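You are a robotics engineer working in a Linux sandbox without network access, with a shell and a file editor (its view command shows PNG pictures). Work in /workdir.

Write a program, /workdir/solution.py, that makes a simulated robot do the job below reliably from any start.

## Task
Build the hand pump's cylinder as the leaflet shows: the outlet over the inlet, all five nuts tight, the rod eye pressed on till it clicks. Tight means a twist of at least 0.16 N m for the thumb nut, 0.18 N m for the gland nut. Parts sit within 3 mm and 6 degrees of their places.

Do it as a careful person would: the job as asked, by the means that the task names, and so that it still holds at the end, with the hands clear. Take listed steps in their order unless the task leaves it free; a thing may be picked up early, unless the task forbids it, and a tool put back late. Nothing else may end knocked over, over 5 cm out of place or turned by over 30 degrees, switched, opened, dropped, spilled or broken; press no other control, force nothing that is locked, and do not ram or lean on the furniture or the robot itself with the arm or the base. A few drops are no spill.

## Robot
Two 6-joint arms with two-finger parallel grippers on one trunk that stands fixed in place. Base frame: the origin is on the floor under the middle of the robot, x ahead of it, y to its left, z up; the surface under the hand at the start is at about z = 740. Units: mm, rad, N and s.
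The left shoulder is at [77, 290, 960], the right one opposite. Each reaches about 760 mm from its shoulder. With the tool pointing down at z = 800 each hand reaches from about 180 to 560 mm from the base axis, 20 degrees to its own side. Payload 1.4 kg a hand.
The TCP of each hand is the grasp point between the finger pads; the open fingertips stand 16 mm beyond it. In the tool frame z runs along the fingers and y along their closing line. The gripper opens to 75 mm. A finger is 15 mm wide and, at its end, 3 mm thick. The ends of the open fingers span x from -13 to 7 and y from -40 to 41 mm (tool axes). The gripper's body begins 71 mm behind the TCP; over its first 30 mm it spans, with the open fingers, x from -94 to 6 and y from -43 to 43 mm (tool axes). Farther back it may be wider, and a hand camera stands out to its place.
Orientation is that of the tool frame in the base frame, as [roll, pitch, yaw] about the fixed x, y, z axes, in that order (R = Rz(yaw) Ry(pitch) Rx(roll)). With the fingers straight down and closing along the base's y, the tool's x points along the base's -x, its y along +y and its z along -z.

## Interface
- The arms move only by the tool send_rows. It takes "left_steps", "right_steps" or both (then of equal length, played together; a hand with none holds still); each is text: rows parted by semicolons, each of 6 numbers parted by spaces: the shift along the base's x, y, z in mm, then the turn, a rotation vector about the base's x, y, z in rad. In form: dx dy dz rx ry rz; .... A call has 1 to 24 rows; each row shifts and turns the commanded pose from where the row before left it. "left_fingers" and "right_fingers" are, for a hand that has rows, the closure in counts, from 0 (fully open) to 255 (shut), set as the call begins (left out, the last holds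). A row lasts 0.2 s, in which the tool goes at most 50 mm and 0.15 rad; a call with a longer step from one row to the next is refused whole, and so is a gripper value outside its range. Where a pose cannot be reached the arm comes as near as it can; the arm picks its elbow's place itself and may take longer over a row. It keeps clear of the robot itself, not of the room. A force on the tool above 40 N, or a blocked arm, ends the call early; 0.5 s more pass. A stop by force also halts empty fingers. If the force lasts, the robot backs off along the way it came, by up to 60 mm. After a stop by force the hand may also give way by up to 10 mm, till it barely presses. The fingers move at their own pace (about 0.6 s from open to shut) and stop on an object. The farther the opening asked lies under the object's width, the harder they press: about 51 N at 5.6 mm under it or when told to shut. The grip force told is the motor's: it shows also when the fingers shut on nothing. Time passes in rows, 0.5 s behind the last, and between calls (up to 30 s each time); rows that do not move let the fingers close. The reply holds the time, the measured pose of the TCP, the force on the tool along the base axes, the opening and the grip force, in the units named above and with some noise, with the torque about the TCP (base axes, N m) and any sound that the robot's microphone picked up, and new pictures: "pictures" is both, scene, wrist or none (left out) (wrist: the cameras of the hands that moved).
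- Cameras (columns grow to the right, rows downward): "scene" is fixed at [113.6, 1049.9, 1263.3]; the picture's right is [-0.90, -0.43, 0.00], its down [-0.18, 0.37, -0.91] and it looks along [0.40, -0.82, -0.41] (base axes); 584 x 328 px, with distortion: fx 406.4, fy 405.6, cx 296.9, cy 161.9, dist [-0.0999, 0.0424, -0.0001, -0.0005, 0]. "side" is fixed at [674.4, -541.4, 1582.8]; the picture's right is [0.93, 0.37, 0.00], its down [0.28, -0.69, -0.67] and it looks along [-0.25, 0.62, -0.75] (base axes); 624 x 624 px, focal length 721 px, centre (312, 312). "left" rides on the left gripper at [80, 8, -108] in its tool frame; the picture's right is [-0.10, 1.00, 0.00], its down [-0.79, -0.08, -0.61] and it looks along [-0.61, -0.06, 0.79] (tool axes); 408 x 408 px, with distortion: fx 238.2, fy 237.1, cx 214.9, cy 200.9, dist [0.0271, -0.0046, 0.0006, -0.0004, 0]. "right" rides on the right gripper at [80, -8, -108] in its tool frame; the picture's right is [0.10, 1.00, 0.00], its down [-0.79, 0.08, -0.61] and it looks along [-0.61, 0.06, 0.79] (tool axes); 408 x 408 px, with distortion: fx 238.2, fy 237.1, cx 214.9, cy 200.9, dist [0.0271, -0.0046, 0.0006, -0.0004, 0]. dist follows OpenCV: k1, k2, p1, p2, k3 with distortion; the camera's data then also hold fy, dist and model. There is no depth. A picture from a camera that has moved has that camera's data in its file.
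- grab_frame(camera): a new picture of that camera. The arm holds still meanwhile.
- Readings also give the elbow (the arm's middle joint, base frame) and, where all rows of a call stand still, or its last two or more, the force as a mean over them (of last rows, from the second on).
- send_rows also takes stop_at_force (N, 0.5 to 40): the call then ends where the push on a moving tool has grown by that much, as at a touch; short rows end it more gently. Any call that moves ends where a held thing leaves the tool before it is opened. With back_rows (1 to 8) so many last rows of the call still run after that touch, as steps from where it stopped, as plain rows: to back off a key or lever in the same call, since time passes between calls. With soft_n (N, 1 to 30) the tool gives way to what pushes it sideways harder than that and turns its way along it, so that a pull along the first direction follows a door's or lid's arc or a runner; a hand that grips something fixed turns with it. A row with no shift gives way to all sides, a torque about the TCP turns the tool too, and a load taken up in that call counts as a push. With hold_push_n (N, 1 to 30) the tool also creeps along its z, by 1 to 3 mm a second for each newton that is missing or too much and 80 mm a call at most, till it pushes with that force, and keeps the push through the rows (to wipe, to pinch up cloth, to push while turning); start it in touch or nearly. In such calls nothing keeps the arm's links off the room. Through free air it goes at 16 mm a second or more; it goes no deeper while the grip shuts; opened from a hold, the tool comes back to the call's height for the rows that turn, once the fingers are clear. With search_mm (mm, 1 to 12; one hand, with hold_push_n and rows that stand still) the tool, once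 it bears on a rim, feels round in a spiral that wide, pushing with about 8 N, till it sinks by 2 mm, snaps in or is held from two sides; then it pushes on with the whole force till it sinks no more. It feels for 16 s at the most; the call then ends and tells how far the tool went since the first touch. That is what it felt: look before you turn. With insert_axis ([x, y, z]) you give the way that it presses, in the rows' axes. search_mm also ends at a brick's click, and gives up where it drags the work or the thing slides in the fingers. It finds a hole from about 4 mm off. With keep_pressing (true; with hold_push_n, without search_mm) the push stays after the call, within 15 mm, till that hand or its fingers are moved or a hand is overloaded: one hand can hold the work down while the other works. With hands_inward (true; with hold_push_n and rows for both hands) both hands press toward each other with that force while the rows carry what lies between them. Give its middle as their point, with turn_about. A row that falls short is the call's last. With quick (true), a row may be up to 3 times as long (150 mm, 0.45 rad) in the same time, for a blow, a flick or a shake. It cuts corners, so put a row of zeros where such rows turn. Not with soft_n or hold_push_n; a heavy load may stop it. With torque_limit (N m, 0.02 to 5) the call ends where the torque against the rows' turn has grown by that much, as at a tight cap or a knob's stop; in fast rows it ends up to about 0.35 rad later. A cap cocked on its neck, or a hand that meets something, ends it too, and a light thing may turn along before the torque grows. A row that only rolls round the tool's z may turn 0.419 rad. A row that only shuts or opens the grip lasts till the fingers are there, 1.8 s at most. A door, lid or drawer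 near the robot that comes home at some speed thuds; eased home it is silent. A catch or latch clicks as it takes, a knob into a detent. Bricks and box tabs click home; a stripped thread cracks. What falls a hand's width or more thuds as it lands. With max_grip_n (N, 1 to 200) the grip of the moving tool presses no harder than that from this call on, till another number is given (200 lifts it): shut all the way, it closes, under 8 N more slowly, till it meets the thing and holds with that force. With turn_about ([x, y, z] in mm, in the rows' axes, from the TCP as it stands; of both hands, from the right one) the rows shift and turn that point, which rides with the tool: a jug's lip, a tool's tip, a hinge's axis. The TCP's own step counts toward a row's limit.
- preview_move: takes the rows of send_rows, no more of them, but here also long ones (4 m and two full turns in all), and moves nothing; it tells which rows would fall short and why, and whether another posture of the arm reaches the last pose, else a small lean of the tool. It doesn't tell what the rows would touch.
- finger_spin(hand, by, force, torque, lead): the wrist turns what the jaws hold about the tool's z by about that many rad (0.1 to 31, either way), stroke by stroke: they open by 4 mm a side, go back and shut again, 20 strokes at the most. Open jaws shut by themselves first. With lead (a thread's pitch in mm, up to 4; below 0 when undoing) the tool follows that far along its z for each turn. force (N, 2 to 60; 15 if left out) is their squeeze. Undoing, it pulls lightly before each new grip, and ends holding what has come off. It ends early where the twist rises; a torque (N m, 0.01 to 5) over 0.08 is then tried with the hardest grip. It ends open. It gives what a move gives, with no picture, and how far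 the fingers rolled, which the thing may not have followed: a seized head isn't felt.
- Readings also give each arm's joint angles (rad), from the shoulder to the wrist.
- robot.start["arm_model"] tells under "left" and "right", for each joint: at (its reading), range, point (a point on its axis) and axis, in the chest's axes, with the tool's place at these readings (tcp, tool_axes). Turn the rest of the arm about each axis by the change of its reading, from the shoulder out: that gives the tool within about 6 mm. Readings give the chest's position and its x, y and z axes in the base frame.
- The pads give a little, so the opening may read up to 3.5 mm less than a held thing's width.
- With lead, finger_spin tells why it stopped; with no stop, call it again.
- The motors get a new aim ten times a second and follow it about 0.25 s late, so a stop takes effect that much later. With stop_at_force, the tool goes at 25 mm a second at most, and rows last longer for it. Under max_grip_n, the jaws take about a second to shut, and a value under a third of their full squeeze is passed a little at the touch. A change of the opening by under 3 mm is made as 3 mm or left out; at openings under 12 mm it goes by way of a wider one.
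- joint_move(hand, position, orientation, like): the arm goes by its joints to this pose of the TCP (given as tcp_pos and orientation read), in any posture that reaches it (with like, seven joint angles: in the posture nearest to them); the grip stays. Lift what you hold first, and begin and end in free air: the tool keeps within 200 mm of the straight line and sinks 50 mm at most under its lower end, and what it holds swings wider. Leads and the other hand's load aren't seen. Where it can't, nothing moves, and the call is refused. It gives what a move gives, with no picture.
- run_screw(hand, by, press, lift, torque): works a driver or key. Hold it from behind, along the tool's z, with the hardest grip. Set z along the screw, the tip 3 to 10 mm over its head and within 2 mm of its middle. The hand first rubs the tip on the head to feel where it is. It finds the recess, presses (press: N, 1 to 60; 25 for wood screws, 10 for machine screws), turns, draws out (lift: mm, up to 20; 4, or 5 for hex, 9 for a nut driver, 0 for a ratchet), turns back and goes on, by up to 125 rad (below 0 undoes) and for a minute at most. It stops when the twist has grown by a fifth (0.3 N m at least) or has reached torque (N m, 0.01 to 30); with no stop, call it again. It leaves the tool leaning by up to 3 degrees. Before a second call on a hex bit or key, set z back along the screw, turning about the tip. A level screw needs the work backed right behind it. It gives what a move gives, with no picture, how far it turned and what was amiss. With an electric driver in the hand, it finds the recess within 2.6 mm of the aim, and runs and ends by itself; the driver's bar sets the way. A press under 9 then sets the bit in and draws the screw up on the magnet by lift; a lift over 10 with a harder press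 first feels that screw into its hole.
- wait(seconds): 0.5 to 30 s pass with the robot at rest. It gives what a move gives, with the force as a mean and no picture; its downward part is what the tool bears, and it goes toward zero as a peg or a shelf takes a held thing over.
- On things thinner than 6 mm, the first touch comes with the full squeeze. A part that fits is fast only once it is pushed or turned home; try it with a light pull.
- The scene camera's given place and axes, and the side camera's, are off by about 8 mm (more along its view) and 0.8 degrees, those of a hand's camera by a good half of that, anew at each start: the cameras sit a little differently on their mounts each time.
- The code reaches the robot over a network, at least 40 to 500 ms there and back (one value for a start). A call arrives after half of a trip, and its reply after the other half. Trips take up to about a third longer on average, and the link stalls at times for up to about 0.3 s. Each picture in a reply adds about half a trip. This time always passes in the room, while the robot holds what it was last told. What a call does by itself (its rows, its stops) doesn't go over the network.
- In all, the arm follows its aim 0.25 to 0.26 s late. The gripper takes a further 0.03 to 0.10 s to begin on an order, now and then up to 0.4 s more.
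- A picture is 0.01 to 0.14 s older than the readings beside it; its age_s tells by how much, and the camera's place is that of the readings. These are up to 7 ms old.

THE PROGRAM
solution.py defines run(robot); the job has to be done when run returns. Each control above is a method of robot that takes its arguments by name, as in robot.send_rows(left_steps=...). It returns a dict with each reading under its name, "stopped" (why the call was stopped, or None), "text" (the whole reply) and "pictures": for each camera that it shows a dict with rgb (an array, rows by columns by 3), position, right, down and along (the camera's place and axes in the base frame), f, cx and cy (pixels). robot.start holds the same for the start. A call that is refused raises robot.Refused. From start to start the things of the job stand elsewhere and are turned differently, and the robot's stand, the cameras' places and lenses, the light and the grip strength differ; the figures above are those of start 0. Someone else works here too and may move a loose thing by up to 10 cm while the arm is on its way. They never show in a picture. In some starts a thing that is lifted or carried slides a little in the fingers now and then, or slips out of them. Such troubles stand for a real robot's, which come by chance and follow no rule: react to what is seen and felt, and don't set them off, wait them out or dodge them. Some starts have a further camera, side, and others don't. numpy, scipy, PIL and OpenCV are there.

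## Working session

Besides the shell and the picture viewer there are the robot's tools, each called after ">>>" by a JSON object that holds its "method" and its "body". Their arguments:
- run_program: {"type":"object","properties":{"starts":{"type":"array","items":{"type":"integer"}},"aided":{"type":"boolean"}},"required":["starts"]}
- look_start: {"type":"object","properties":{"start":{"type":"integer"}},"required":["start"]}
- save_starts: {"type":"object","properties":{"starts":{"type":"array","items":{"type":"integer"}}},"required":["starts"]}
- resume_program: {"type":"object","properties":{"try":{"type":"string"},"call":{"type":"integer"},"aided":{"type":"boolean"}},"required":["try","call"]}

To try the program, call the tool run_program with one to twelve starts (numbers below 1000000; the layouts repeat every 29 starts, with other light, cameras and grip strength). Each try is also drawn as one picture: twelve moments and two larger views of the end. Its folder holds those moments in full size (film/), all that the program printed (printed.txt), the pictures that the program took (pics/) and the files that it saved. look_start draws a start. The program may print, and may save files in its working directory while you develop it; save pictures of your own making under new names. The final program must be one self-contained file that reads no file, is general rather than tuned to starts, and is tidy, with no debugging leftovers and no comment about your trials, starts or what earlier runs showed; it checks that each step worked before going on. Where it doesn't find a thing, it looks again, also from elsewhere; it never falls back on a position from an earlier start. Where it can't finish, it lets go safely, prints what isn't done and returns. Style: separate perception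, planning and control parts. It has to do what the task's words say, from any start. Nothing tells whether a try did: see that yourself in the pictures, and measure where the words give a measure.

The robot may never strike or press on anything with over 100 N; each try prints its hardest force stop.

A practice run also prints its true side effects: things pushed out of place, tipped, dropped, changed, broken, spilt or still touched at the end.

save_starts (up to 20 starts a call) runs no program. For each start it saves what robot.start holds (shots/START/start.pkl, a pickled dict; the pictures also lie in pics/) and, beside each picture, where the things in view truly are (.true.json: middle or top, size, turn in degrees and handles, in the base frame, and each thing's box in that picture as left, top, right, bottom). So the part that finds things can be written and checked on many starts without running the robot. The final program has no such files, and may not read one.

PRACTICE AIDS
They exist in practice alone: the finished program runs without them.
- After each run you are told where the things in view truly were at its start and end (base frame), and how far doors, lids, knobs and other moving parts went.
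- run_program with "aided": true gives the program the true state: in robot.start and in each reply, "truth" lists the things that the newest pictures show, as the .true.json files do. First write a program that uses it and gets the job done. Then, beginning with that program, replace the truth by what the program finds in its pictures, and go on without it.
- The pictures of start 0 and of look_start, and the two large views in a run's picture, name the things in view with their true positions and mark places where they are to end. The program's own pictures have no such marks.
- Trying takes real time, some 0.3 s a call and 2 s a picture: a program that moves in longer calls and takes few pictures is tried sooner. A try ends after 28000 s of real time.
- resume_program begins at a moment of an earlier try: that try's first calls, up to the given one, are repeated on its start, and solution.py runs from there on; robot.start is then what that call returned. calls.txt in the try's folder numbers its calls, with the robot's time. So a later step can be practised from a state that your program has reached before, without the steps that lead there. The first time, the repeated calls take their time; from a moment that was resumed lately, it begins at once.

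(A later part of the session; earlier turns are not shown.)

```bash
cd /workdir && cat src/h_task.py
```

```text
# ======================================================================================
# Control: fitting a part and turning a nut
# ======================================================================================


class Fitting:
    """Brings the part that the main hand holds over the pump down into its place."""

    def __init__(self, hands, thing, goal):
        self.hands, self.world, self.arm, self.thing = hands, hands.world, hands.arms[MAIN], thing
        self.foot, self.seat = self.world.the("foot"), SEATS[thing.kind]
        self.place = goal  # in the foot's frame
        self.hold, self.done = thing.local, False

    def pose_at(self, z):
        """The part's pose in the foot's frame; one that goes on the piston's rod first aims at that rod's end."""
        point = origin(self.place)
        if self.seat.above > PISTON_TOP and z > self.seat.entry - 4:
            point = apply(self.world.the("piston").local, 2 * MIDDLE["piston"])
        return pose(point * [1, 1, 0] + z * EZ, axes(self.place))

    def tool(self, z):
        return self.foot.local @ self.pose_at(z) @ inverse(self.thing.local)

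    def height(self):
        return (inverse(self.foot.local) @ self.world.pose_of(self.thing))[2, 3]

    def offset(self):
        """How far the part is beside its way down."""
        return origin(self.world.pose_of(self.thing)) - origin(self.foot.local @ self.pose_at(self.height()))

    def in_line(self):
        return norm(self.offset()) < 5 and tilt_of(self.world.pose_of(self.thing)) < 0.2

    def is_on(self):
        return self.height() < self.seat.entry - (2 if self.thing.kind in NUTS else 7) and self.in_line()

    def check_hold(self):
        if not self.hands.holds(self.arm, self.thing.kind):
            raise Mishap(f"the {self.thing.kind} left the fingers over the pump")

    def touching(self, motion, *arguments, **options):
        """Makes a motion in which the part may bear on the pump, and looks at where both then are."""
        world = self.world
        world.loosen(self.thing, 0.15, 0.005, 0.005)
        world.loosen(self.foot, [0.1, 0.1, 0], 0, 0.001)
        stopped = motion(*arguments, look=True, **options)
        T = inverse(self.foot.local) @ self.world.pose_of(self.thing)  #DBG
        log("    ", motion.__name__, origin(T), np.degrees(T[:2, 2]).round(1), self.arm.reply[MAIN + "_force"], self.arm.width, stopped or "")
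        self.check_hold()
        if stopped:
            raise Mishap(f"the {self.thing.kind} was stopped on its way in: {stopped}")

    def wander(self, radius):
        """Slides the part round in a spiral on what it rests on, turning it to and fro if it is not round."""
        rows, bulk = np.arange(23.0), 2 if self.thing.kind in KEYED else 1
        reach = bulk * radius * np.minimum(rows / 4, (22 - rows) / 18)
        ways = about(EZ, self.hands.planner.random.uniform(0, 7) + rows) @ EX
        motions = reach[:, None] * np.c_[ways, np.outer(np.sin(0.7 * rows), EZ) * (bulk - 1) / 150]
        path = self.arm.reachable(nudged(self.tool(self.height() - 1.5), motions))
        self.touching(self.arm.drive, path, free=False, force=1.5 * bulk)

    def sight_rod(self):
        """Finds the end of the piston's rod, which is free to lean, before the held part hides it."""
        piston = self.world.the("piston")
        self.world.place(piston, pose(SEATS["piston"].rest * EZ), [0.3, 0.3, 0.6], 0.007, 0, self.foot)
        self.arm.line(self.tool(PISTON_TOP + 28), 8.0, look=True, free=False)
        self.world.place(piston, piston.local, 0.03, 0.0006, 0, self.foot)
        log("    rod", apply(piston.local, 2 * MIDDLE["piston"]))

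    def aim(self, z, aside):
        """Brings the part to a height, ready to go on down; gives the shift of the commands that this needs."""
        arm, bias = self.arm, aside
        for attempt in range(9):
            if norm(self.thing.local[:3, 2] - self.hold[:3, 2]) > 0.35:
                raise Mishap(f"the {self.thing.kind} has turned in the fingers")
            arm.line(self.tool(z + 10), 7.0, free=False)
            arm.poise(shifted(self.tool(z + 10), bias), shifted(self.tool(z - 2), bias))
            arm.line(shifted(self.tool(z), bias), 5.0, look=True)
            self.check_hold()
            miss = self.offset() - aside
            log("    miss", miss, self.height() - z)
            if norm(miss) < 0.75 + 0.15 * attempt:
                break
            bias = bias - np.clip(miss + min(self.height() - z, 0) * EZ, -2.5, 2.5) / (1.5 + attempt / 2)
        return bias * [1, 1, 0]

    def slides_to(self, z):
        """Whether a part that seems to have entered goes on down to a height under a light push."""
        if self.height() > z - 0.5:
            self.touching(self.arm.press, [self.tool(z)] * 6, -3 * EZ, 1.0)
        return self.height() < z

    def enter(self, entry, sink=2.0):
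        """Aims the part just above a rod's end or an opening, then tries and feels round; gives whether it went on.

        Later tries are made nearer to the camera and farther from it, for it judges that direction least well.
        """
        arm, kind = self.arm, self.thing.kind
        for tries, shift in enumerate((0, 0, 1.3, -1.3, 2.4, -2.4)):
            if kind in ("disc", "head"):
                self.sight_rod()
            bias = self.aim(entry + (7 if kind == "barrel" else 3), shift * unit(arm.tool()[:3, 0] * [1, 1, 0]))
            self.touching(arm.line, shifted(self.tool(entry - 3.5), bias), 3.0, free=False)
            if self.height() > entry - 2:
                force = 4 if kind in SNUG else min(self.seat.push, 4 + 3 * tries, 13)
                self.touching(arm.press, [self.tool(entry - 3)] * 6, -force * EZ, 1.0)
            for radius in (1.8, 2.5 + 0.2 * tries):
                if self.height() > entry - 2:
                    self.wander(radius)
                hopeful = kind == "barrel" or (kind in SNUG and self.height() < entry - 0.7 + 0.3 * tries)
                if hopeful and self.push(entry - 10, 3) and self.is_on():
                    return True
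            if kind == "barrel" and self.height() > entry + 2.5:  # it stands on the seal
                return False
            miss = norm(self.offset())
            if kind not in SNUG and miss < 9 and self.height() < entry - (sink if miss < 2.3 else 2):
                if kind in NUTS or self.slides_to(entry - 5):
                    return True
                entry = self.height() + 0.3
        return False

    def push(self, goal, margin=2.5):
        """Pushes the part down to a height or a snap, harder while it stays behind; gives whether it got there."""
        arm, kind, seat, bias = self.arm, self.thing.kind, self.seat, np.zeros(3)
        force, step, stalls, arm.heard = 0.0, 8.0, 0, ""
        for _ in range(30):
            z = self.height()
            if kind == "eye" and any(sound in arm.heard for sound in ("snap", "click")):
                return True
            unguided = kind in SNUG and z > seat.entry - 3
            if z < goal + 0.8 or stalls > 1 or (kind in SNUG and z > seat.entry - 7 and not self.in_line()):
                break
            to, most = max(z - step, goal - 1), seat.push * (0.8 if unguided else 1)
            poses = [shifted(self.tool(level), bias) for level in np.r_[np.linspace(z, to, 5), to]]
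            self.touching(arm.press, poses, -force * EZ, 1.0)
            gone, drift = z - self.height(), (origin(arm.tool()) - origin(self.tool(z))) * [1, 1, 0]
            log("       force", force)
            if unguided:
                bias = bias - unit(drift) * max(0.8 * norm(drift) - 1, 0)
            stalls += gone < 0.5 and force >= most * (0.45 if z < goal + margin else 1)
            force = np.clip(force + np.clip(0.5 * (self.height() - to) + 3 * (gone < 1), -5, 6), 0, most)
            step = np.clip(2 * gone, 2, 20)
        return self.height() < goal + margin

    def feel_rod_end(self):
        """The height that is read when a nut lies on its rod's end, off the middle."""
        aside = 4 * self.arm.tool()[:3, 1]
        self.arm.line(shifted(self.tool(ROD_TOP + 10), aside), 6.0, free=False)
        self.touching(self.arm.line, shifted(self.tool(ROD_TOP - 3), aside), 3.0, free=False)
        first = self.height()
        self.touching(self.arm.press, [shifted(self.tool(first - 1), aside)] * 6, -2 * EZ, 1.0)
        return min(self.height() + 0.2, (first + self.height()) / 2)

    def lever_seal(self, low_side):
        """Lowers the barrel's rim into the loop of the hanging seal, and pushes the seal's high side off the boss."""
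        arm, planner, spins = self.arm, self.hands.planner, np.radians(np.arange(-90, 91, 15))
        places = pose(origin(self.place), about(EZ, spins) @ axes(self.place))
        q = planner.joints(MAIN, shifted(self.foot.local @ places @ inverse(self.thing.local), 16 * low_side + 17 * EZ))
        able = np.flatnonzero(joint_room(q) > 0.1)
        if len(able):
            room = np.minimum(planner.clearance(MAIN, q[able], arm.width), 5) - abs(spins[able])
            self.place = places[able[room.argmax()]]
            log("    lever", low_side, room.max())
        arm.line(shifted(self.tool(80), 16 * low_side), 10.0)
        self.hands.descend(arm, lambda: shifted(self.tool(60), 16 * low_side), 16, [1.3, 1.3, 3.5], 4, True)
        self.touching(arm.line, shifted(self.tool(BOSS_TOP + 1.5), 16 * low_side), 3.0, free=False)
        self.touching(arm.line, shifted(self.tool(BOSS_TOP + 1.5), -3 * low_side), 1.2, free=False)
        arm.rise(20, 8.0, free=False)

    def start_barrel(self):
        """Gets the barrel on the boss, once the seal is seen to lie round that."""
        seal, place, steep = self.world.the("barrel seal"), self.place, 0.35
        for _ in range(12):
            self.arm.line(self.tool(80), 10.0, look=True, free=False)
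            self.world.choose(self.arm.view, seal, SEAL_POSES, 1.0, 0.05)
            if tilt_of(seal.local) > steep:
                self.lever_seal(unit(self.world.pose_of(seal)[:3, 2] * [1, 1, 0]))
                steep += 0.13
            elif self.place is not place:
                self.place = place
            elif self.enter(BOSS_TOP):
                return True
            else:
                steep = 0.3
        return False

    def start(self):
        """Gets the part on its rod or into its opening; gives whether it is."""
        if self.thing.kind == "thumb nut":
            return self.enter(self.feel_rod_end(), 0.9)
        return self.start_barrel() if self.thing.kind == "barrel" else self.enter(self.seat.entry)

    def insert(self):
        seat, kind, arm = self.seat, self.thing.kind, self.arm
        if kind in DROPPED:
            z = self.place[2, 3]
            arm.line(self.tool(z + 16), 8.0, look=True, free=False)
            self.hands.descend(arm, lambda: self.tool(z), 16, [0.35, 0.35, 2.4] if z > 80 else [2, 2, 4], 16, True)
            return self.check_hold()
        if kind == "gland seal":
            arm.set_grip(0, 35)
        if not (self.is_on() or self.start()):
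            raise Mishap(f"the {kind} does not go on")
        self.thing.guided = kind == "piston"
        if kind == "gland seal":
            self.push(seat.release)
            if self.height() > seat.release + 8:  # the next part can take it that far
                raise Mishap(f"the {kind} does not go down")
        elif kind == "eye":
            if not self.push(seat.release - 12) and self.height() > seat.release + 1:
                raise Mishap("the eye does not click home")
        elif kind != "thumb nut":
            for radius in np.arange(2.0, 3.5, 0.2):
                if self.push(seat.release, {"piston": 14, "buffer": 5}.get(kind, 2.5)):
                    return
                self.wander(radius)
            raise Mishap(f"the {kind} does not go down")

    def release(self):
        """Lets go, and draws the hand up clear of the pump."""
        arm, thing, z = self.arm, self.thing, self.height()
        falls = self.done and (self.seat.rest < self.seat.release or thing.kind == "piston")
        if thing.kind not in DROPPED:
            arm.line(arm.tool(), free=False)
        arm.set_grip(release_opening(thing.kind))
        if thing.kind == "ball":
            self.place = pose()
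        self.world.place(thing, self.pose_at(self.seat.rest if falls else z), [0.4, 0.4, 1.5], 0.006, 0.02, self.foot)
        if thing.kind == "barrel seal":
            self.world.loosen(thing, [1, 1, 4], 0.2)
        if thing.kind in DRIVES and self.done:
            driven, height = DRIVES[thing.kind]
            self.world.place(self.world.the(driven), pose(height * EZ), 0.5, 0.006, 0, self.foot)
        if thing.kind == "head":
            piston = self.world.the("piston")
            self.world.place(piston, pose(piston.local[2, 3] * EZ), [0.3, 0.3, 1], 0.002, 0, self.foot)
        tips = apply(arm.tool(), 16 * EZ)[2] - TABLE
        clear = max(self.seat.above + 12 * (thing.kind in DROPPED), z + 2 * MIDDLE[thing.kind][2] + 14)
        arm.rise(clear - tips, 8.0, look=True, free=False)
        if not self.done:
            heights = np.arange(z + 3, min(z, self.seat.rest) - 3, -3)
            self.world.choose(arm.view, thing, [self.pose_at(height) for height in heights], 1.0, 0.006)
        fit = arm.fits.get(thing)  #DBG
        log("  released", fit and (fit.quality.round(2), fit.surprise.round(1), fit.count), origin(thing.local))

    def retake(self):
        """Grips a part again that was left half way down."""
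        thing, T = self.thing, self.world.pose_of(self.thing)
        self.world.place(thing, T, 1.0, 0.006, 0.01)
        rise = max(self.seat.above - self.height(), HOVER + 10)
        self.hands.grip(thing, Grasp(MAIN, T, self.hold, release_opening(thing.kind) + 4, rise))

    def run(self):
        """A part that is on is never pulled off again, for it would take the others with it."""
        kind = self.thing.kind
        try:
            self.insert()
            self.done = True
        except Mishap as mishap:
            if not self.is_on() and (kind not in DROPPED or self.hands.holds(self.arm, kind)):
                self.arm.rise(max(5.0, self.seat.above - self.height()), 8.0, free=False)
                raise
            print(f"{mishap}.")
            self.done = kind in DROPPED + ("disc", "buffer", "thumb nut")
        self.release()


class Spanner:
    """Turns a nut that sits on its thread with the main hand's fingers, stroke by stroke."""

    def __init__(self, hands, nut):
        self.hands, self.world, self.arm, self.nut = hands, hands.world, hands.arms[MAIN], nut
        self.grip, self.opening = GRIPS[nut.kind], GRIPS[nut.kind].width + 9
        yaws, best = heading(MAIN, self.world.middle_of(nut)) + np.radians(np.arange(-130, 131, 5.0)), (0,)
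        for self.pitch in np.radians([0, 10, 20]):
            q = hands.planner.joints(MAIN, self.tool(yaws))
            able = joint_room(q) > 0.04
            able[able] = hands.planner.clearance(MAIN, q[able], self.opening, [nut]) > 3
            stretch = yaws[largest_patch(able)]
            if len(stretch) > best[0] + 3:
                best = len(stretch), self.pitch, stretch[-1], stretch[0]
        if best[0] < 8:
            raise Mishap(f"no room to turn the {nut.kind}")
        _, self.pitch, self.first, self.last = best
        log("  spanner", self.pitch, self.first - self.last)

    def tool(self, yaw, rise=0.0):
        point = apply(self.world.pose_of(self.nut), self.grip.point) + np.asarray(rise)[..., None] * EZ
        return pose(point, tool_axes(yaw, self.pitch)) @ pose([0.5, 0, self.grip.depth - 17])

    def yaw(self):
        closing = self.arm.tool()[:3, 1]
        middle = (self.first + self.last) / 2
        return middle + wrap(np.arctan2(closing[1], closing[0]) - np.pi / 2 - middle)

    def swing(self, to, step, opening, lead=0.0, force=0.0, **options):
        """Sets the fingers, then rolls the hand round the nut; it sinks by the lead for each turn."""
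        arm, start = self.arm, self.yaw()
        turned = (to - start) * np.r_[np.linspace(0, 1, 2 + int(abs(to - start) / step))[1:], 1]
        commands = arm.led(arm.reachable(self.tool(start + turned, lead * turned / (2 * np.pi))))[0]
        commands -= force * jacobian(MAIN, commands[-1])[2] / 1000 / STIFFNESS
        return arm.send(np.vstack([arm.command(), commands]), opening, quick=step > 0.14, **options)

    def __enter__(self):
        self.hands.travel(MAIN, self.tool(self.first, 45), opening=self.opening, look=True)
        self.hands.descend(self.arm, lambda: self.tool(self.first), 25, [0.9, 0.9, 1.6])
        return self

    def __exit__(self, *error):
        self.arm.set_grip(self.opening)
        self.world.loosen(self.world.the("foot"), [0.5, 0.5, 0], 0, 0.02)
        self.arm.rise(45, 8.0, look=True, free=False)

    def stroke(self, angle, step, squeeze, force, twist):
        """Grips the nut and turns it, then goes back open; gives how far it turned if the twist stopped it."""
        arm, world, start = self.arm, self.world, self.yaw()
        world.loosen(self.nut, [0.05, 0.05, 0.6], 0.003)
        world.loosen(world.the("head"), 0.03, 0.002)
        world.loosen(world.the("foot"), [0.1, 0.1, 0], 0, 0.005)
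        arm.set_grip(0, squeeze)
        if not self.hands.holds(arm, self.nut.kind):
            raise Mishap(f"the {self.nut.kind} is not between the fingers")
        foot = world.the("foot").local  #DBG
        stopped = self.swing(max(self.last, start - angle), step, None, 1.0, force, torque_limit=twist)
        turned = start - self.yaw()
        slipped = arm.reply[MAIN + "_wrist_torque"][2] > twist + 0.11
        torque = arm.reply[MAIN + "_wrist_torque"], arm.reply[MAIN + "_force"], arm.width  #DBG
        arm.set_grip(self.opening)
        if stopped:
            arm.hold_here()
            world.loosen(world.the("foot"), [1, 1, 0], 0, 0.03)
        self.swing(self.first, 0.4, None, look=True)
        log("    stroke", self.nut.local[2, 3], turned, *torque, (stopped or "")[-30:], motion_between(foot, world.the("foot").local)[[0, 1, 5]], np.degrees(world.the("head").local[:2, 2]))
        return turned if "torque" in (stopped or "") else 0.0 if slipped else None

    def run_down(self, goal):
        """Spins the nut down to a height with a light grip, bearing on it until its thread has caught."""
        start = self.nut.local[2, 3]
        for count in range(30):
            height = self.nut.local[2, 3]
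            if height < goal + 0.3:
                return
            force = 0 if count > 1 and height < start - 1.5 else 2.5 + count / 3
            if self.stroke(np.inf, 0.4, 14, force, 0.14) is not None and self.nut.local[2, 3] < goal + 2:
                return
        raise Mishap(f"the {self.nut.kind} does not run down")

    def tighten(self, twist):
        """Turns the nut on by less than a turn; gives whether it soon withstood the twist."""
        turned = self.stroke(2.3, 0.11, 35, 8.0, twist)
        if turned is None:
            self.stroke(2.3, 0.11, 35, 8.0, twist)
        return turned is not None and turned < 0.9


# ======================================================================================
# The task
# ======================================================================================

TWIST = {"thumb nut": 0.16, "gland nut": 0.18}  # N m
SPARE_TWIST = 0.07
NUT_SEATS = {"thumb nut": HEAD_PLATE, "gland nut": 27.0}  # over the head's underside
CROSSWISE = (0, 2, 1, 3)


class Builder(Hands):
    """Follows the leaflet, step by step; a step that goes wrong is tried again after a fresh look."""

    def __init__(self, robot):
        super().__init__(robot)
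        self.fitted, self.fitting, self.site_limit = {}, None, 3.0

    def empty_hands(self):
        for hand, arm in self.arms.items():
            for thing in self.world.held_by(hand):
                self.check_hold(arm, thing)
                self.put(thing, self.planner.refuges(thing, hand))
                thing.misses = 2  # it may not be lying as was thought

    def tidy(self):
        """Puts down what is still held, and finds again what is no longer where it was."""
        world = self.world
        self.empty_hands()
        if not world.every("board"):
            self.survey()
        if any(foot.misses > 1 for foot in world.every("foot")):
            self.find_foot()
        for thing in world.loose():
            if thing.misses > 1:
                log("  gone", thing.kind)
                self.last_seen = world.middle_of(thing)
                world.remove(thing)
        if self.last_seen is not None:
            near, self.last_seen = self.last_seen, None
            self.search(near)
        elif self.missing_large():
            self.search()
        if self.missing_large():
            raise Mishap(f"the {self.missing_large()[0]} was not found")

    def attempt(self, step, *arguments):
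        for _ in range(9):
            try:
                self.tidy()
                self.place_foot()
                return step(*arguments)
            except Mishap as mishap:
                print(f"{mishap}.")
        raise Mishap("a step failed too often")

    def place_foot(self):
        """Draws the foot to where the main hand reaches over it, after clearing its way."""
        planner, foot, arm = self.planner, self.world.the("foot"), self.arms[MAIN]
        for _ in range(12):
            if planner.site_cost(origin(foot.local)) <= self.site_limit:
                return
            in_the_way = planner.choose_site()
            log("site", planner.site, [thing.kind for thing in in_the_way])
            if in_the_way:
                self.move(in_the_way[0])
            elif planner.site is None:
                self.site_limit = planner.site_cost(origin(foot.local)) + 8
            else:
                grasp = planner.towing_grasp()
                self.close_on(foot, grasp)
                start, way = arm.tool(), (planner.site - origin(foot.local)) * [1, 1, 0]
                arm.rise(3, 3.0, free=False, force=-3.0)
                aim = way + 3 * EZ
                for _ in range(3):
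                    arm.line(shifted(start, aim), 7.0, free=False, force=-3.0)
                    short = (origin(start) + way - origin(arm.tool())) * [1, 1, 0]
                    log("  tow", motion_between(shifted(start, way), arm.tool()), arm.reply[MAIN + "_force"], arm.width)
                    if norm(short) < 6 or not self.holds(arm, "foot"):
                        break
                    aim = aim + short * min(1, 25 / norm(short))
                arm.press([shifted(start, way - short)] * 7, np.zeros(3), 1.0)
                foot.local = shifted(foot.local, (origin(arm.tool()) - origin(start)) * [1, 1, 0])
                self.world.loosen(foot, [8, 8, 0], 0, 0.2)
                self.site_limit, planner.site = planner.site_cost(planner.site) + 8, None
                arm.set_grip(grasp.opening)
                arm.rise(grasp.rise + 15, 8.0, free=False)
                self.find_foot()

    def fetch(self, kind, place):
        """Gets a part of this kind into the main hand, held so that it can go to its place."""
        world = self.world
        for _ in range(8):
            if not any(thing.kind == kind for thing in world.loose()):
                self.search()
            things = [thing for thing in world.loose() if thing.kind == kind]
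            if not things:
                raise Mishap(f"no {kind} was found")
            thing = min(things, key=lambda thing: reach_of(MAIN, origin(thing.local)) + 200 * tilt_of(thing.local))
            if self.move(thing, self.planner.seat_goals(kind, place)):
                return thing
        raise Mishap(f"the {kind} could not be brought to the pump")

    def sits(self, thing):
        """Whether the hand's camera shows a part in its place, at once or from other sides."""
        arm, eyes, point = self.arms[MAIN], [], self.world.middle_of(thing)
        while not arm.sees(thing) and len(eyes) < 3:
            eyes.append(origin(self.world.camera_of(arm.view)))
            self.view_from(*self.planner.viewpoint(point, eyes, [MAIN], self.lowest()))
            fit = arm.fits.get(thing)  #DBG
            log("  sits", fit and (fit.quality.round(2), fit.surprise.round(1), fit.count), origin(thing.local))
        return arm.sees(thing)

    def bring(self, kind, place):
        """Brings a part of this kind over its place; gives its fitting."""
        thing = self.fetch(kind, place)
        if kind == "ball":
            thing.local = pose(apply(thing.local, MIDDLE[kind]) + MIDDLE[kind], FINGERS_DOWN)
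        into_foot = inverse(self.world.the("foot").local)
        return Fitting(self, thing, into_foot @ self.carry(thing, self.planner.seat_goals(kind, place)).pose)

    def install(self, kind, number=None):
        """Fits a part, or goes on with one that an earlier attempt left in the pump."""
        if not (self.fitting and self.fitting.thing in self.world.held_by(self.world.the("foot"))):
            self.fitting = self.bring(kind, np.zeros(3) if number is None else ROD_PLACES[number])
            self.fitting.run()
        elif not self.fitting.done:
            self.fitting.retake()
            self.fitting.run()
        if not self.sits(self.fitting.thing):
            self.lose(self.fitting.thing, "is not in its place")
        if not self.fitting.done:
            raise Mishap(f"the {kind} is not yet home")
        self.fitted[kind, number], self.fitting = self.fitting.thing, None

    def run_down(self, kind, number=None):
        """Leaves a nut a little short of its seat, so that it does not pull the head askew."""
        with Spanner(self, self.fitted[kind, number]) as spanner:
            spanner.run_down(self.world.the("head").local[2, 3] + NUT_SEATS[kind] + 1.6)

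    def tighten(self, kind, numbers=(None,)):
        """Goes round the nuts, turning each a little, until all in a row are found tight."""
        tight = 0
        for number in 10 * numbers:
            with Spanner(self, self.fitted[kind, number]) as spanner:
                tight = tight + 1 if spanner.tighten(TWIST[kind] + SPARE_TWIST) else 0
            if tight == max(len(numbers), 2):
                return
        raise Mishap(f"a {kind} does not get tight")

    def steps(self):
        """The leaflet's steps: what each does, the method that does it, and its arguments."""
        steps = [("fit", self.install, (kind,)) for kind in ("ball", "barrel seal", "barrel", "piston", "disc", "head")]
        for number in CROSSWISE:
            steps += [("fit", self.install, ("thumb nut", number)), ("run down", self.run_down, ("thumb nut", number))]
        steps += [("tighten", self.tighten, ("thumb nut", CROSSWISE)), ("fit", self.install, ("gland seal",)),
                  ("fit", self.install, ("gland nut",)), ("run down", self.run_down, ("gland nut",)),
                  ("tighten", self.tighten, ("gland nut",))]
        return steps + [("fit", self.install, (kind,)) for kind in ("buffer", "eye")]

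    def withdraw(self):
        """Leaves the hands empty and clear of the work."""
        for action, arguments in [(self.empty_hands, ())] + [(self.park, (hand,)) for hand in SIDE]:
            try:
                action(*arguments)
            except Mishap as mishap:
                print(f"{mishap}.")


def run(robot):
    builder = Builder(robot)
    steps = builder.steps()
    try:
        while steps:
            builder.attempt(steps[0][1], *steps[0][2])
            steps.pop(0)
    except (Mishap, robot.Refused) as problem:
        print(f"Stopped: {problem}.")
    builder.withdraw()
    undone = ", ".join(f"{verb} {arguments[0]}" for verb, _, arguments in steps)
    print(f"Not done: {undone}." if undone else "The cylinder is built.")
```

```bash
cd /workdir && cat src/g_hands.py
```

```text
# ======================================================================================
# Control: looking round, taking and putting down
# ======================================================================================

# The tour of looks over the table, for the left arm: heading, reach, height, pitch, roll and lean.
TOUR = np.array([(-0.95, 290, 975, -0.25, 0, 0), (-0.95, 330, 985, 0.3, 0, 0), (-0.95, 440, 970, 0.3, -0.2, 0),
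                 (-0.65, 450, 970, 0.3, 0, 0), (-0.3, 430, 970, 0.3, 0.3, 0), (-0.55, 300, 970, -0.05, -1, 0.15),
                 (-0.35, 320, 985, 0.3, 0, 0), (-0.3, 260, 970, -0.3, 0.2, -0.25), (0, 270, 975, -0.05, 1, 0),
                 (0.25, 260, 985, 0.25, 0, 0), (0.6, 235, 985, 0.1, 0.3, 0)])
OVER_ALL, OVER_SMALL = TABLE + 205, TABLE + 62  # heights of the tool that clear parts not yet found
SURE = 0.09  # the surplus of score that leaves no doubt about a part


class Lookout:
    """Moves the arms about, one at a time, to find the parts."""

    def __init__(self, robot):
        self.world = World(MOUNTS)
        self.planner, self.finder = Planner(self.world), Finder(self.world)
        adrift = set()
        self.arms = {hand: Arm(robot, self.world, hand, adrift) for hand in SIDE}
        self.world.anchor()
        self.parked, self.last_seen, self.strictness = set(), None, 1.0

    def go(self, hand, q, **options):
        arm, lowest = self.arms[hand], self.lowest() if self.world.missing() else TABLE
        widths = {round(arm.width), round(options.get("opening", arm.width))}
        corners = self.planner.route(hand, arm.joints(), q, widths, lowest)
        self.parked.discard(hand)
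        stopped = arm.drive(paced(hand, corners, 38.0), **options)
        if stopped:
            raise Mishap(f"the {hand} arm was stopped on its way: {stopped}")

    def missing_large(self):
        return [kind for kind in LARGE if kind in self.world.missing()]

    def lowest(self):
        return OVER_ALL if self.missing_large() else OVER_SMALL

    def park(self, hand):
        if hand not in self.parked:
            self.go(hand, self.planner.joints(hand, PARK[hand]))
            self.parked.add(hand)

    def travel(self, hand, T, **options):
        self.park(OTHER[hand])
        arm, q = self.arms[hand], self.planner.joints(hand, T)
        if not joint_room(q) > 0.01:
            q = arm.model.nearest_joints(T, np.where(np.isnan(q), arm.joints(), q))
        self.go(hand, q, **options)

    def view_from(self, hand, q):
        self.park(OTHER[hand])
        self.go(hand, q, opening=75, look=True)
        return self.arms[hand].view

    def tour(self, scatter=0.0):
        views = []
        for hand, side in SIDE.items():
            stops = TOUR + scatter * self.planner.random.normal(0, [0.15, 25, 10, 0.15, 0.4, 0.15], TOUR.shape)
            for yaw, reach, z, pitch, roll, lean in stops * [side, 1, 1, 1, side, side]:
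                ahead = about(EZ, yaw) @ EX
                point = arm_base(hand) * [1, 1, 0] + reach * ahead + z * EZ
                T = pose(point, about(ahead, lean) @ tool_axes(yaw, pitch, roll))
                q = np.clip(self.planner.joints(hand, T), JOINT_LOW + 0.04, JOINT_HIGH - 0.04)
                if joint_room(q) > 0 and self.planner.clearance(hand, q, 75)[0] > 20:
                    views.append(self.view_from(hand, q))
        return views

    def views_of(self, point, count, earlier=(), hands=tuple(SIDE), lowest=None, **wishes):
        """So many views of a point from different sides; earlier ones that show it from near by count."""
        world = self.world
        views = [view for view in earlier
                 if world.shows(view, point) and norm(origin(world.camera_of(view)) - point) < 250]
        while len(views) < count:
            eyes = [origin(world.camera_of(view)) for view in views]
            views.append(self.view_from(*self.planner.viewpoint(point, eyes, hands, lowest or self.lowest(), **wishes)))
        return views

    def survey(self):
        """Finds the board, the table's outline, the leaflet and the parts."""
        views = [arm.view for arm in self.arms.values()]
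        for scatter in (0.0, 0.5, 0.5):
            if not self.world.every("board"):
                views = views[-12:] + self.tour(scatter)
                self.finder.balance(views)
                self.finder.find_board(views)
        if not self.world.every("board"):
            raise Mishap("the parts board was not found")
        self.finder.map_table(views)
        self.identify(views)
        if self.world.missing():
            self.search()

    def identify(self, views, near=None):
        """Enters the missing parts that the views show, after a closer look at each."""
        for kind in self.missing_large():
            if not self.confirm(views, self.finder.guess_large(views, kind, near)) and kind in RESTS:
                any(self.confirm_fallen(guess) for guess in self.finder.guess_fallen(views, kind, near, 320)[:3])
        if not self.missing_large():
            self.identify_small(views)

    def close_views(self, guess, least):
        """Two near views of a large part's guessed place, if the guess scores enough and there is room to look."""
        with contextlib.suppress(Mishap):
            if guess.score > least:
                return self.views_of(apply(guess.pose, MIDDLE[guess.kind]), 2, distance=260, slope=0.8)
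        return []

    def confirm(self, views, guess):
        log("  large", guess.kind, guess.score, origin(guess.pose))
        close = self.close_views(guess, 0.1 if guess.kind == "barrel" else 0.18)
        return bool(close) and self.finder.bears_out(close, self.finder.enter(views, guess), 0.0, 1)

    def confirm_fallen(self, guess):
        finder, least = self.finder, 0.07 if guess.kind == "barrel" else 0.18
        close = self.close_views(guess, least)
        better = finder.guess_fallen(close, guess.kind, apply(guess.pose, MIDDLE[guess.kind]), 60)
        log("  fallen", guess.kind, guess.score, origin(guess.pose), [g.score for g in better[:1]])
        if not better or better[0].score <= least + 0.01:
            return False
        return finder.bears_out(close, finder.enter(close, better[0]), 0.24, 2)

    def inspect(self, place, close, twice):
        """The best guess at a place, with its pair of views; if it is in doubt, a second pair may be taken."""
        findings = [(Guess(0.0, None, None), [])]
        with contextlib.suppress(Mishap):
            pair = self.views_of(place, 2, close)
            findings.append((self.finder.guess_small(pair, place), pair))
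            if twice and self.surplus(findings[-1][0]) < SURE:
                pair = self.views_of(place, 4, pair, [min(SIDE, key=lambda hand: reach_of(hand, place))])[-2:]
                findings.append((self.finder.guess_small(pair, place), pair))
        log("  spot", place, [(g.kind, round(g.score, 2), g.pose is not None and int(np.degrees(tilt_of(g.pose)))) for g, _ in findings[1:]])
        return max(findings[::-1], key=lambda finding: finding[0].score)

    def surplus(self, guess):
        """How far a guess scores above the least that is believed."""
        return guess.score - {"ball": 0.36, "gland nut": 0.48}.get(guess.kind, 0.41) * self.strictness

    def identify_small(self, views):
        """Looks closely at each spot; doubtful findings wait till the clearest spots have all been seen."""
        world, close, doubtful = self.world, [], []
        places, clearest = list(self.finder.spots(views)), len(PARTS) - len(world.things) + 4
        while world.missing() and (places or doubtful):
            if doubtful and (clearest <= 0 or not places):
                self.admit(*doubtful.pop(int(np.argmax([guess.score for guess, _ in doubtful]))))
                continue
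            last = origin(world.camera_of(close[-1])) if close else arm_base(MAIN)
            place = places.pop(int(np.argmin(norm(np.array(places[:len(world.missing())]) - last))))
            if not self.finder.explained(place):
                guess, pair = self.inspect(place, close, clearest > 0)
                close, clearest = [view for view in close[-5:] if view not in pair] + pair, clearest - 1
                if self.surplus(guess) > SURE:
                    self.admit(guess, pair)
                elif self.surplus(guess) > 0:
                    doubtful.append((guess, pair))

    def admit(self, guess, views):
        """Enters a small part, if need be in the stead of a less sure one of its kind."""
        world, middle = self.world, apply(guess.pose, MIDDLE[guess.kind])
        rivals = [thing for thing in world.loose() if thing.kind == guess.kind]
        if any(norm(world.middle_of(thing) - middle) < 12 for thing in world.things):
            return
        if guess.kind in NUTS and any(norm((peg - middle)[:2]) < 12 for peg in world.pegs):
            return  # a seal's empty peg looks much like a nut
        if guess.kind not in world.missing() and rivals and min(thing.score for thing in rivals) < guess.score - 0.1:
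            world.remove(min(rivals, key=lambda thing: thing.score))
        if guess.kind in world.missing():
            self.finder.enter(views, guess)

    def search(self, near=None):
        """Looks for the missing parts: round the place where one was last, then all over the table."""
        if near is not None:
            point = near * [1, 1, 0] + (TABLE + 10) * EZ
            self.identify(self.views_of(point, 3, distance=280), point)
        if self.world.missing():
            self.identify(self.tour(1.0))
        if self.world.missing():
            self.strictness = max(self.strictness - 0.1, 0.7)

    def find_foot(self):
        """Finds the foot anew after it has moved."""
        foot = self.world.the("foot")
        for count in (2, 4):
            views = self.views_of(origin(foot.local) + 50 * EZ, count, lowest=OVER_ALL, distance=300, slope=0.7)
            guess = self.finder.guess_large(views, "foot", near=origin(foot.local))
            log("  foot", guess.score, motion_between(foot.local, guess.pose))
            if guess.score > 0.25:
                self.world.place(foot, guess.pose, [2, 2, 0.3], 0.002, 0.05)
                if any(is_good(fit, "foot") for fit in self.finder.review(views, [foot])):
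                    return
        raise Mishap("the foot is not where it was")


class Hands(Lookout):
    """Takes parts, carries them and puts them down, with either arm."""

    def lose(self, thing, why):
        """Gives up what was known of a part's place."""
        self.last_seen = self.world.middle_of(thing)
        if thing.kind == "foot":
            thing.misses = 2
        else:
            self.world.remove(thing)
        raise Mishap(f"the {thing.kind} {why}")

    def descend(self, arm, goal, start, tolerance, attempts=3, look=False, pause=None):
        """Comes down to goal() from so far above, and again from there until it is near enough; gives whether it is.

        The tolerance is along the pads, across them and in height, and it widens with the attempts.
        The hand goes on from the height pause only if it is well on its way there.
        """
        bias, height = np.zeros(3), start
        for attempt in range(attempts):
            if height < start:
                arm.rise(start - height)
            stopped = arm.poise(shifted(goal(), bias + start * EZ), shifted(goal(), bias))
            for height in (pause, 0) if pause else (0,):
                stopped = stopped or arm.line(shifted(goal(), bias + height * EZ), 6.0, look=look)
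                if stopped:
                    raise Mishap(f"the {arm.hand} arm was stopped on its way down: {stopped}")
                miss, across = origin(arm.tool()) - origin(goal()) - height * EZ, unit(arm.tool()[:3, 1] * [1, 1, 0])
                allowed = tolerance + np.minimum(tolerance, 1.5) * attempt / attempts
                near = abs(np.array([np.cross(across, EZ), across, EZ]) @ miss) < allowed
                if not near[1]:
                    break
            log("    miss", miss, height)
            if near.all():
                return True
            bias = np.clip(bias - miss * (0.7 if norm(miss) > 6 else 1 / (attempt + 2.5)), [-12, -12, -6], 12)
        return False

    def close_on(self, thing, grasp):
        """Comes down over a part, after seeing that it is there, and shuts the fingers on it."""
        arm, world, grip = self.arms[grasp.hand], self.world, GRIPS[thing.kind]

        def goal():
            return thing.local @ inverse(grasp.hold)

        thing.local = grasp.start
        world.loosen(thing, [1.5, 1.5, 0])
        self.travel(grasp.hand, shifted(goal(), grasp.rise * EZ), opening=grasp.opening, look=True)
        fit = arm.fits.get(thing)  #DBG
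        log("  hover", thing.kind, fit and (fit.quality.round(2), fit.surprise.round(1), fit.count))
        if thing.kind != "lump" and not arm.sees(thing):
            self.lose(thing, "is not where it was")
        if thing.kind in NUTS and world.reverse(arm.view, thing):
            raise Mishap(f"the {thing.kind} lies the other way round")
        over = apply(thing.local, thing.surface)[:, 2].max() + 4 - apply(goal(), 16 * EZ)[2]
        spare, stretched = (grasp.opening - grip.width) / 2, arm.joints()[2] < 1.1
        pause = over if over < 24 and thing.kind not in SEALS and (spare < 9 or stretched) else None
        tolerance = [1.6, 1.8, 2.0] if thing.kind in SEALS else [1.8, min(spare - 2, 2.5), 2.4]
        if not self.descend(arm, goal, max(22, (pause or 0) + 14), tolerance, 10, stretched, pause):
            arm.rise(grasp.rise)
            self.lose(thing, "cannot be reached as it seemed")
        if thing.kind in SEALS and thing.local[2, 3] < world.floor_under(origin(thing.local)) + 3:
            arm.press([shifted(goal(), -0.8 * EZ)] * 5, -1.5 * EZ, 1.0)
        arm.set_grip(0, grip.squeeze)
        log("  width", arm.width)
        if not self.holds(arm, thing.kind, 0.0):
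            arm.set_grip(max(grasp.opening, arm.width + 6))
            arm.rise(grasp.rise)
            self.lose(thing, "was not gripped")

    @staticmethod
    def holds(arm, kind, squash=0.2):
        width = GRIPS[kind].width
        return 8 < arm.width < 40 if kind == "lump" else max((1 - squash) * width - 4, 0.7) < arm.width < width + 3

    def grip(self, thing, grasp):
        arm, world = self.arms[grasp.hand], self.world
        self.close_on(thing, grasp)
        hold = inverse(arm.tool()) @ thing.local
        hold = pose(origin(hold), turn_between(hold[:3, 2], unit(hold[:3, 2] * [1, 0, 1])) @ axes(hold))
        hold[1, 3] = grasp.hold[1, 3]  # the pads square and centre it
        tilt = [0.012, 0.012 + 0.05 * (tilt_of(thing.local) > 0.1)]
        world.place(thing, hold, [0.8, 0.4, 0.7], tilt, 0.012, grasp.hand)

    def take(self, thing, grasp):
        arm = self.arms[grasp.hand]
        self.grip(thing, grasp)
        hold = thing.local  #DBG
        arm.rise(HOVER, 8.0, look=True, free=False)
        fit = arm.fits.get(thing)  #DBG
        log("  held", fit and (fit.quality.round(2), fit.surprise.round(1), fit.count), motion_between(hold, thing.local), arm.width)
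        self.check_hold(arm, thing)

    def check_hold(self, arm, thing):
        if not self.holds(arm, thing.kind):
            self.lose(thing, "slipped out of the fingers")

    def carry(self, thing, goals):
        """Brings a held part over the best of the goals; gives that goal."""
        arm = self.arms[thing.carrier]
        goal = self.planner.placing(arm.hand, thing, goals)
        self.travel(arm.hand, shifted(goal.pose, goal.rise * EZ) @ inverse(thing.local), look=True)
        self.check_hold(arm, thing)
        return goal

    def put(self, thing, goals):
        """Sets a held part down on the table, and sees that it stays there."""
        arm, world = self.arms[thing.carrier], self.world
        goal = self.carry(thing, goals)
        arm.line(shifted(goal.pose, 2 * EZ) @ inverse(thing.local), 6.0, free=False)
        arm.press([shifted(goal.pose, z * EZ) @ inverse(thing.local) for z in (1, 0.5, 0, 0, 0, 0)], -1.0 * EZ, 1.0)
        self.check_hold(arm, thing)
        tip, gap = apply(arm.tool(), 16 * EZ), (world.middle_of(thing) - apply(goal.pose, MIDDLE[thing.kind]))[2]
        if min(gap, tip[2] - world.floor_under(tip)) > 6:
            world.shunned = np.vstack([world.shunned, apply(goal.pose, thing.surface)])
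            arm.rise(goal.rise, 8.0, free=False)
            raise Mishap(f"something is under the {thing.kind}")
        rest = np.radians(min(RESTS.get(thing.kind, (0,)), key=lambda tilt: abs(np.radians(tilt) - tilt_of(goal.pose))))
        settling = about(unit(np.cross(EZ, goal.pose[:3, 2])), rest - tilt_of(goal.pose))
        landed = world.resting(thing.kind, settling @ axes(goal.pose), world.middle_of(thing))
        log("  put", motion_between(goal.pose, world.pose_of(thing)))
        arm.set_grip(max(arm.width, GRIPS[thing.kind].width) + 10)
        world.place(thing, landed, [1.5, 1.5, 0.2], 0.002, 0.05)
        arm.rise(goal.rise, 8.0, look=True, free=False)
        if thing.kind == "lump" or not arm.sees(thing):
            self.lose(thing, "is to be looked for where it was put")

    def move(self, thing, goals=(), nested=False):
        """Takes a part that can go to the goals at once, and says so; else brings it a move nearer to that."""
        try:
            grasp, stopover = self.planner.next_move(thing, goals)
        except Mishap:
            if nested:
                raise
            return self.work_free(thing)
        log("move", thing.kind, grasp.hand, np.array(self.planner.dbg), "from", origin(thing.local), int(np.degrees(tilt_of(thing.local))), "to", stopover and origin(stopover.pose))
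        self.take(thing, grasp)
        if stopover:
            self.put(thing, [stopover])
        return stopover is None

    def rake(self, thing):
        grasp, way = self.planner.raking(thing)
        arm = self.arms[grasp.hand]

        def goal(rise=7.0):
            return shifted(thing.local @ inverse(grasp.hold), rise * EZ)

        self.travel(arm.hand, goal(grasp.rise), opening=grasp.opening, look=True)
        self.descend(arm, goal, 16, [2, 3, 3], 5, True)
        arm.line(goal(0.0), 3.0, free=False, force=2.0)
        arm.line(shifted(goal(0.0), way), 4.0, free=False, force=2.0)
        arm.rise(HOVER, 8.0, free=False)
        self.lose(thing, "is to be looked for where it was drawn")

    def work_free(self, thing):
        """For a part with no square grasp: moves a neighbour away, draws the part nearer, or takes it anyhow."""
        world, planner, middle = self.world, self.planner, self.world.middle_of(thing)
        for other in sorted(world.loose(), key=lambda other: norm(world.middle_of(other) - middle))[1:5]:
            if np.isfinite(planner.taking_cost(thing, [other])) and np.isfinite(planner.taking_cost(other)):
                return self.move(other, nested=True)
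        if thing.kind not in LARGE and least_reach(middle) > 675:
            return self.rake(thing)
        if thing.kind not in LARGE and thing.kind not in SEALS:
            lump = world.add("lump", pose(), 1.0, 0.0)
            for lift in (0, 3, 6):
                lump.local = pose(middle * [1, 1, 0] + (world.floor_under(middle) + lift) * EZ)
                if np.isfinite(planner.taking_cost(lump, [thing])):
                    world.remove(thing)
                    return self.move(lump, nested=True)
            world.remove(lump)
        self.lose(thing, "cannot be reached")
```

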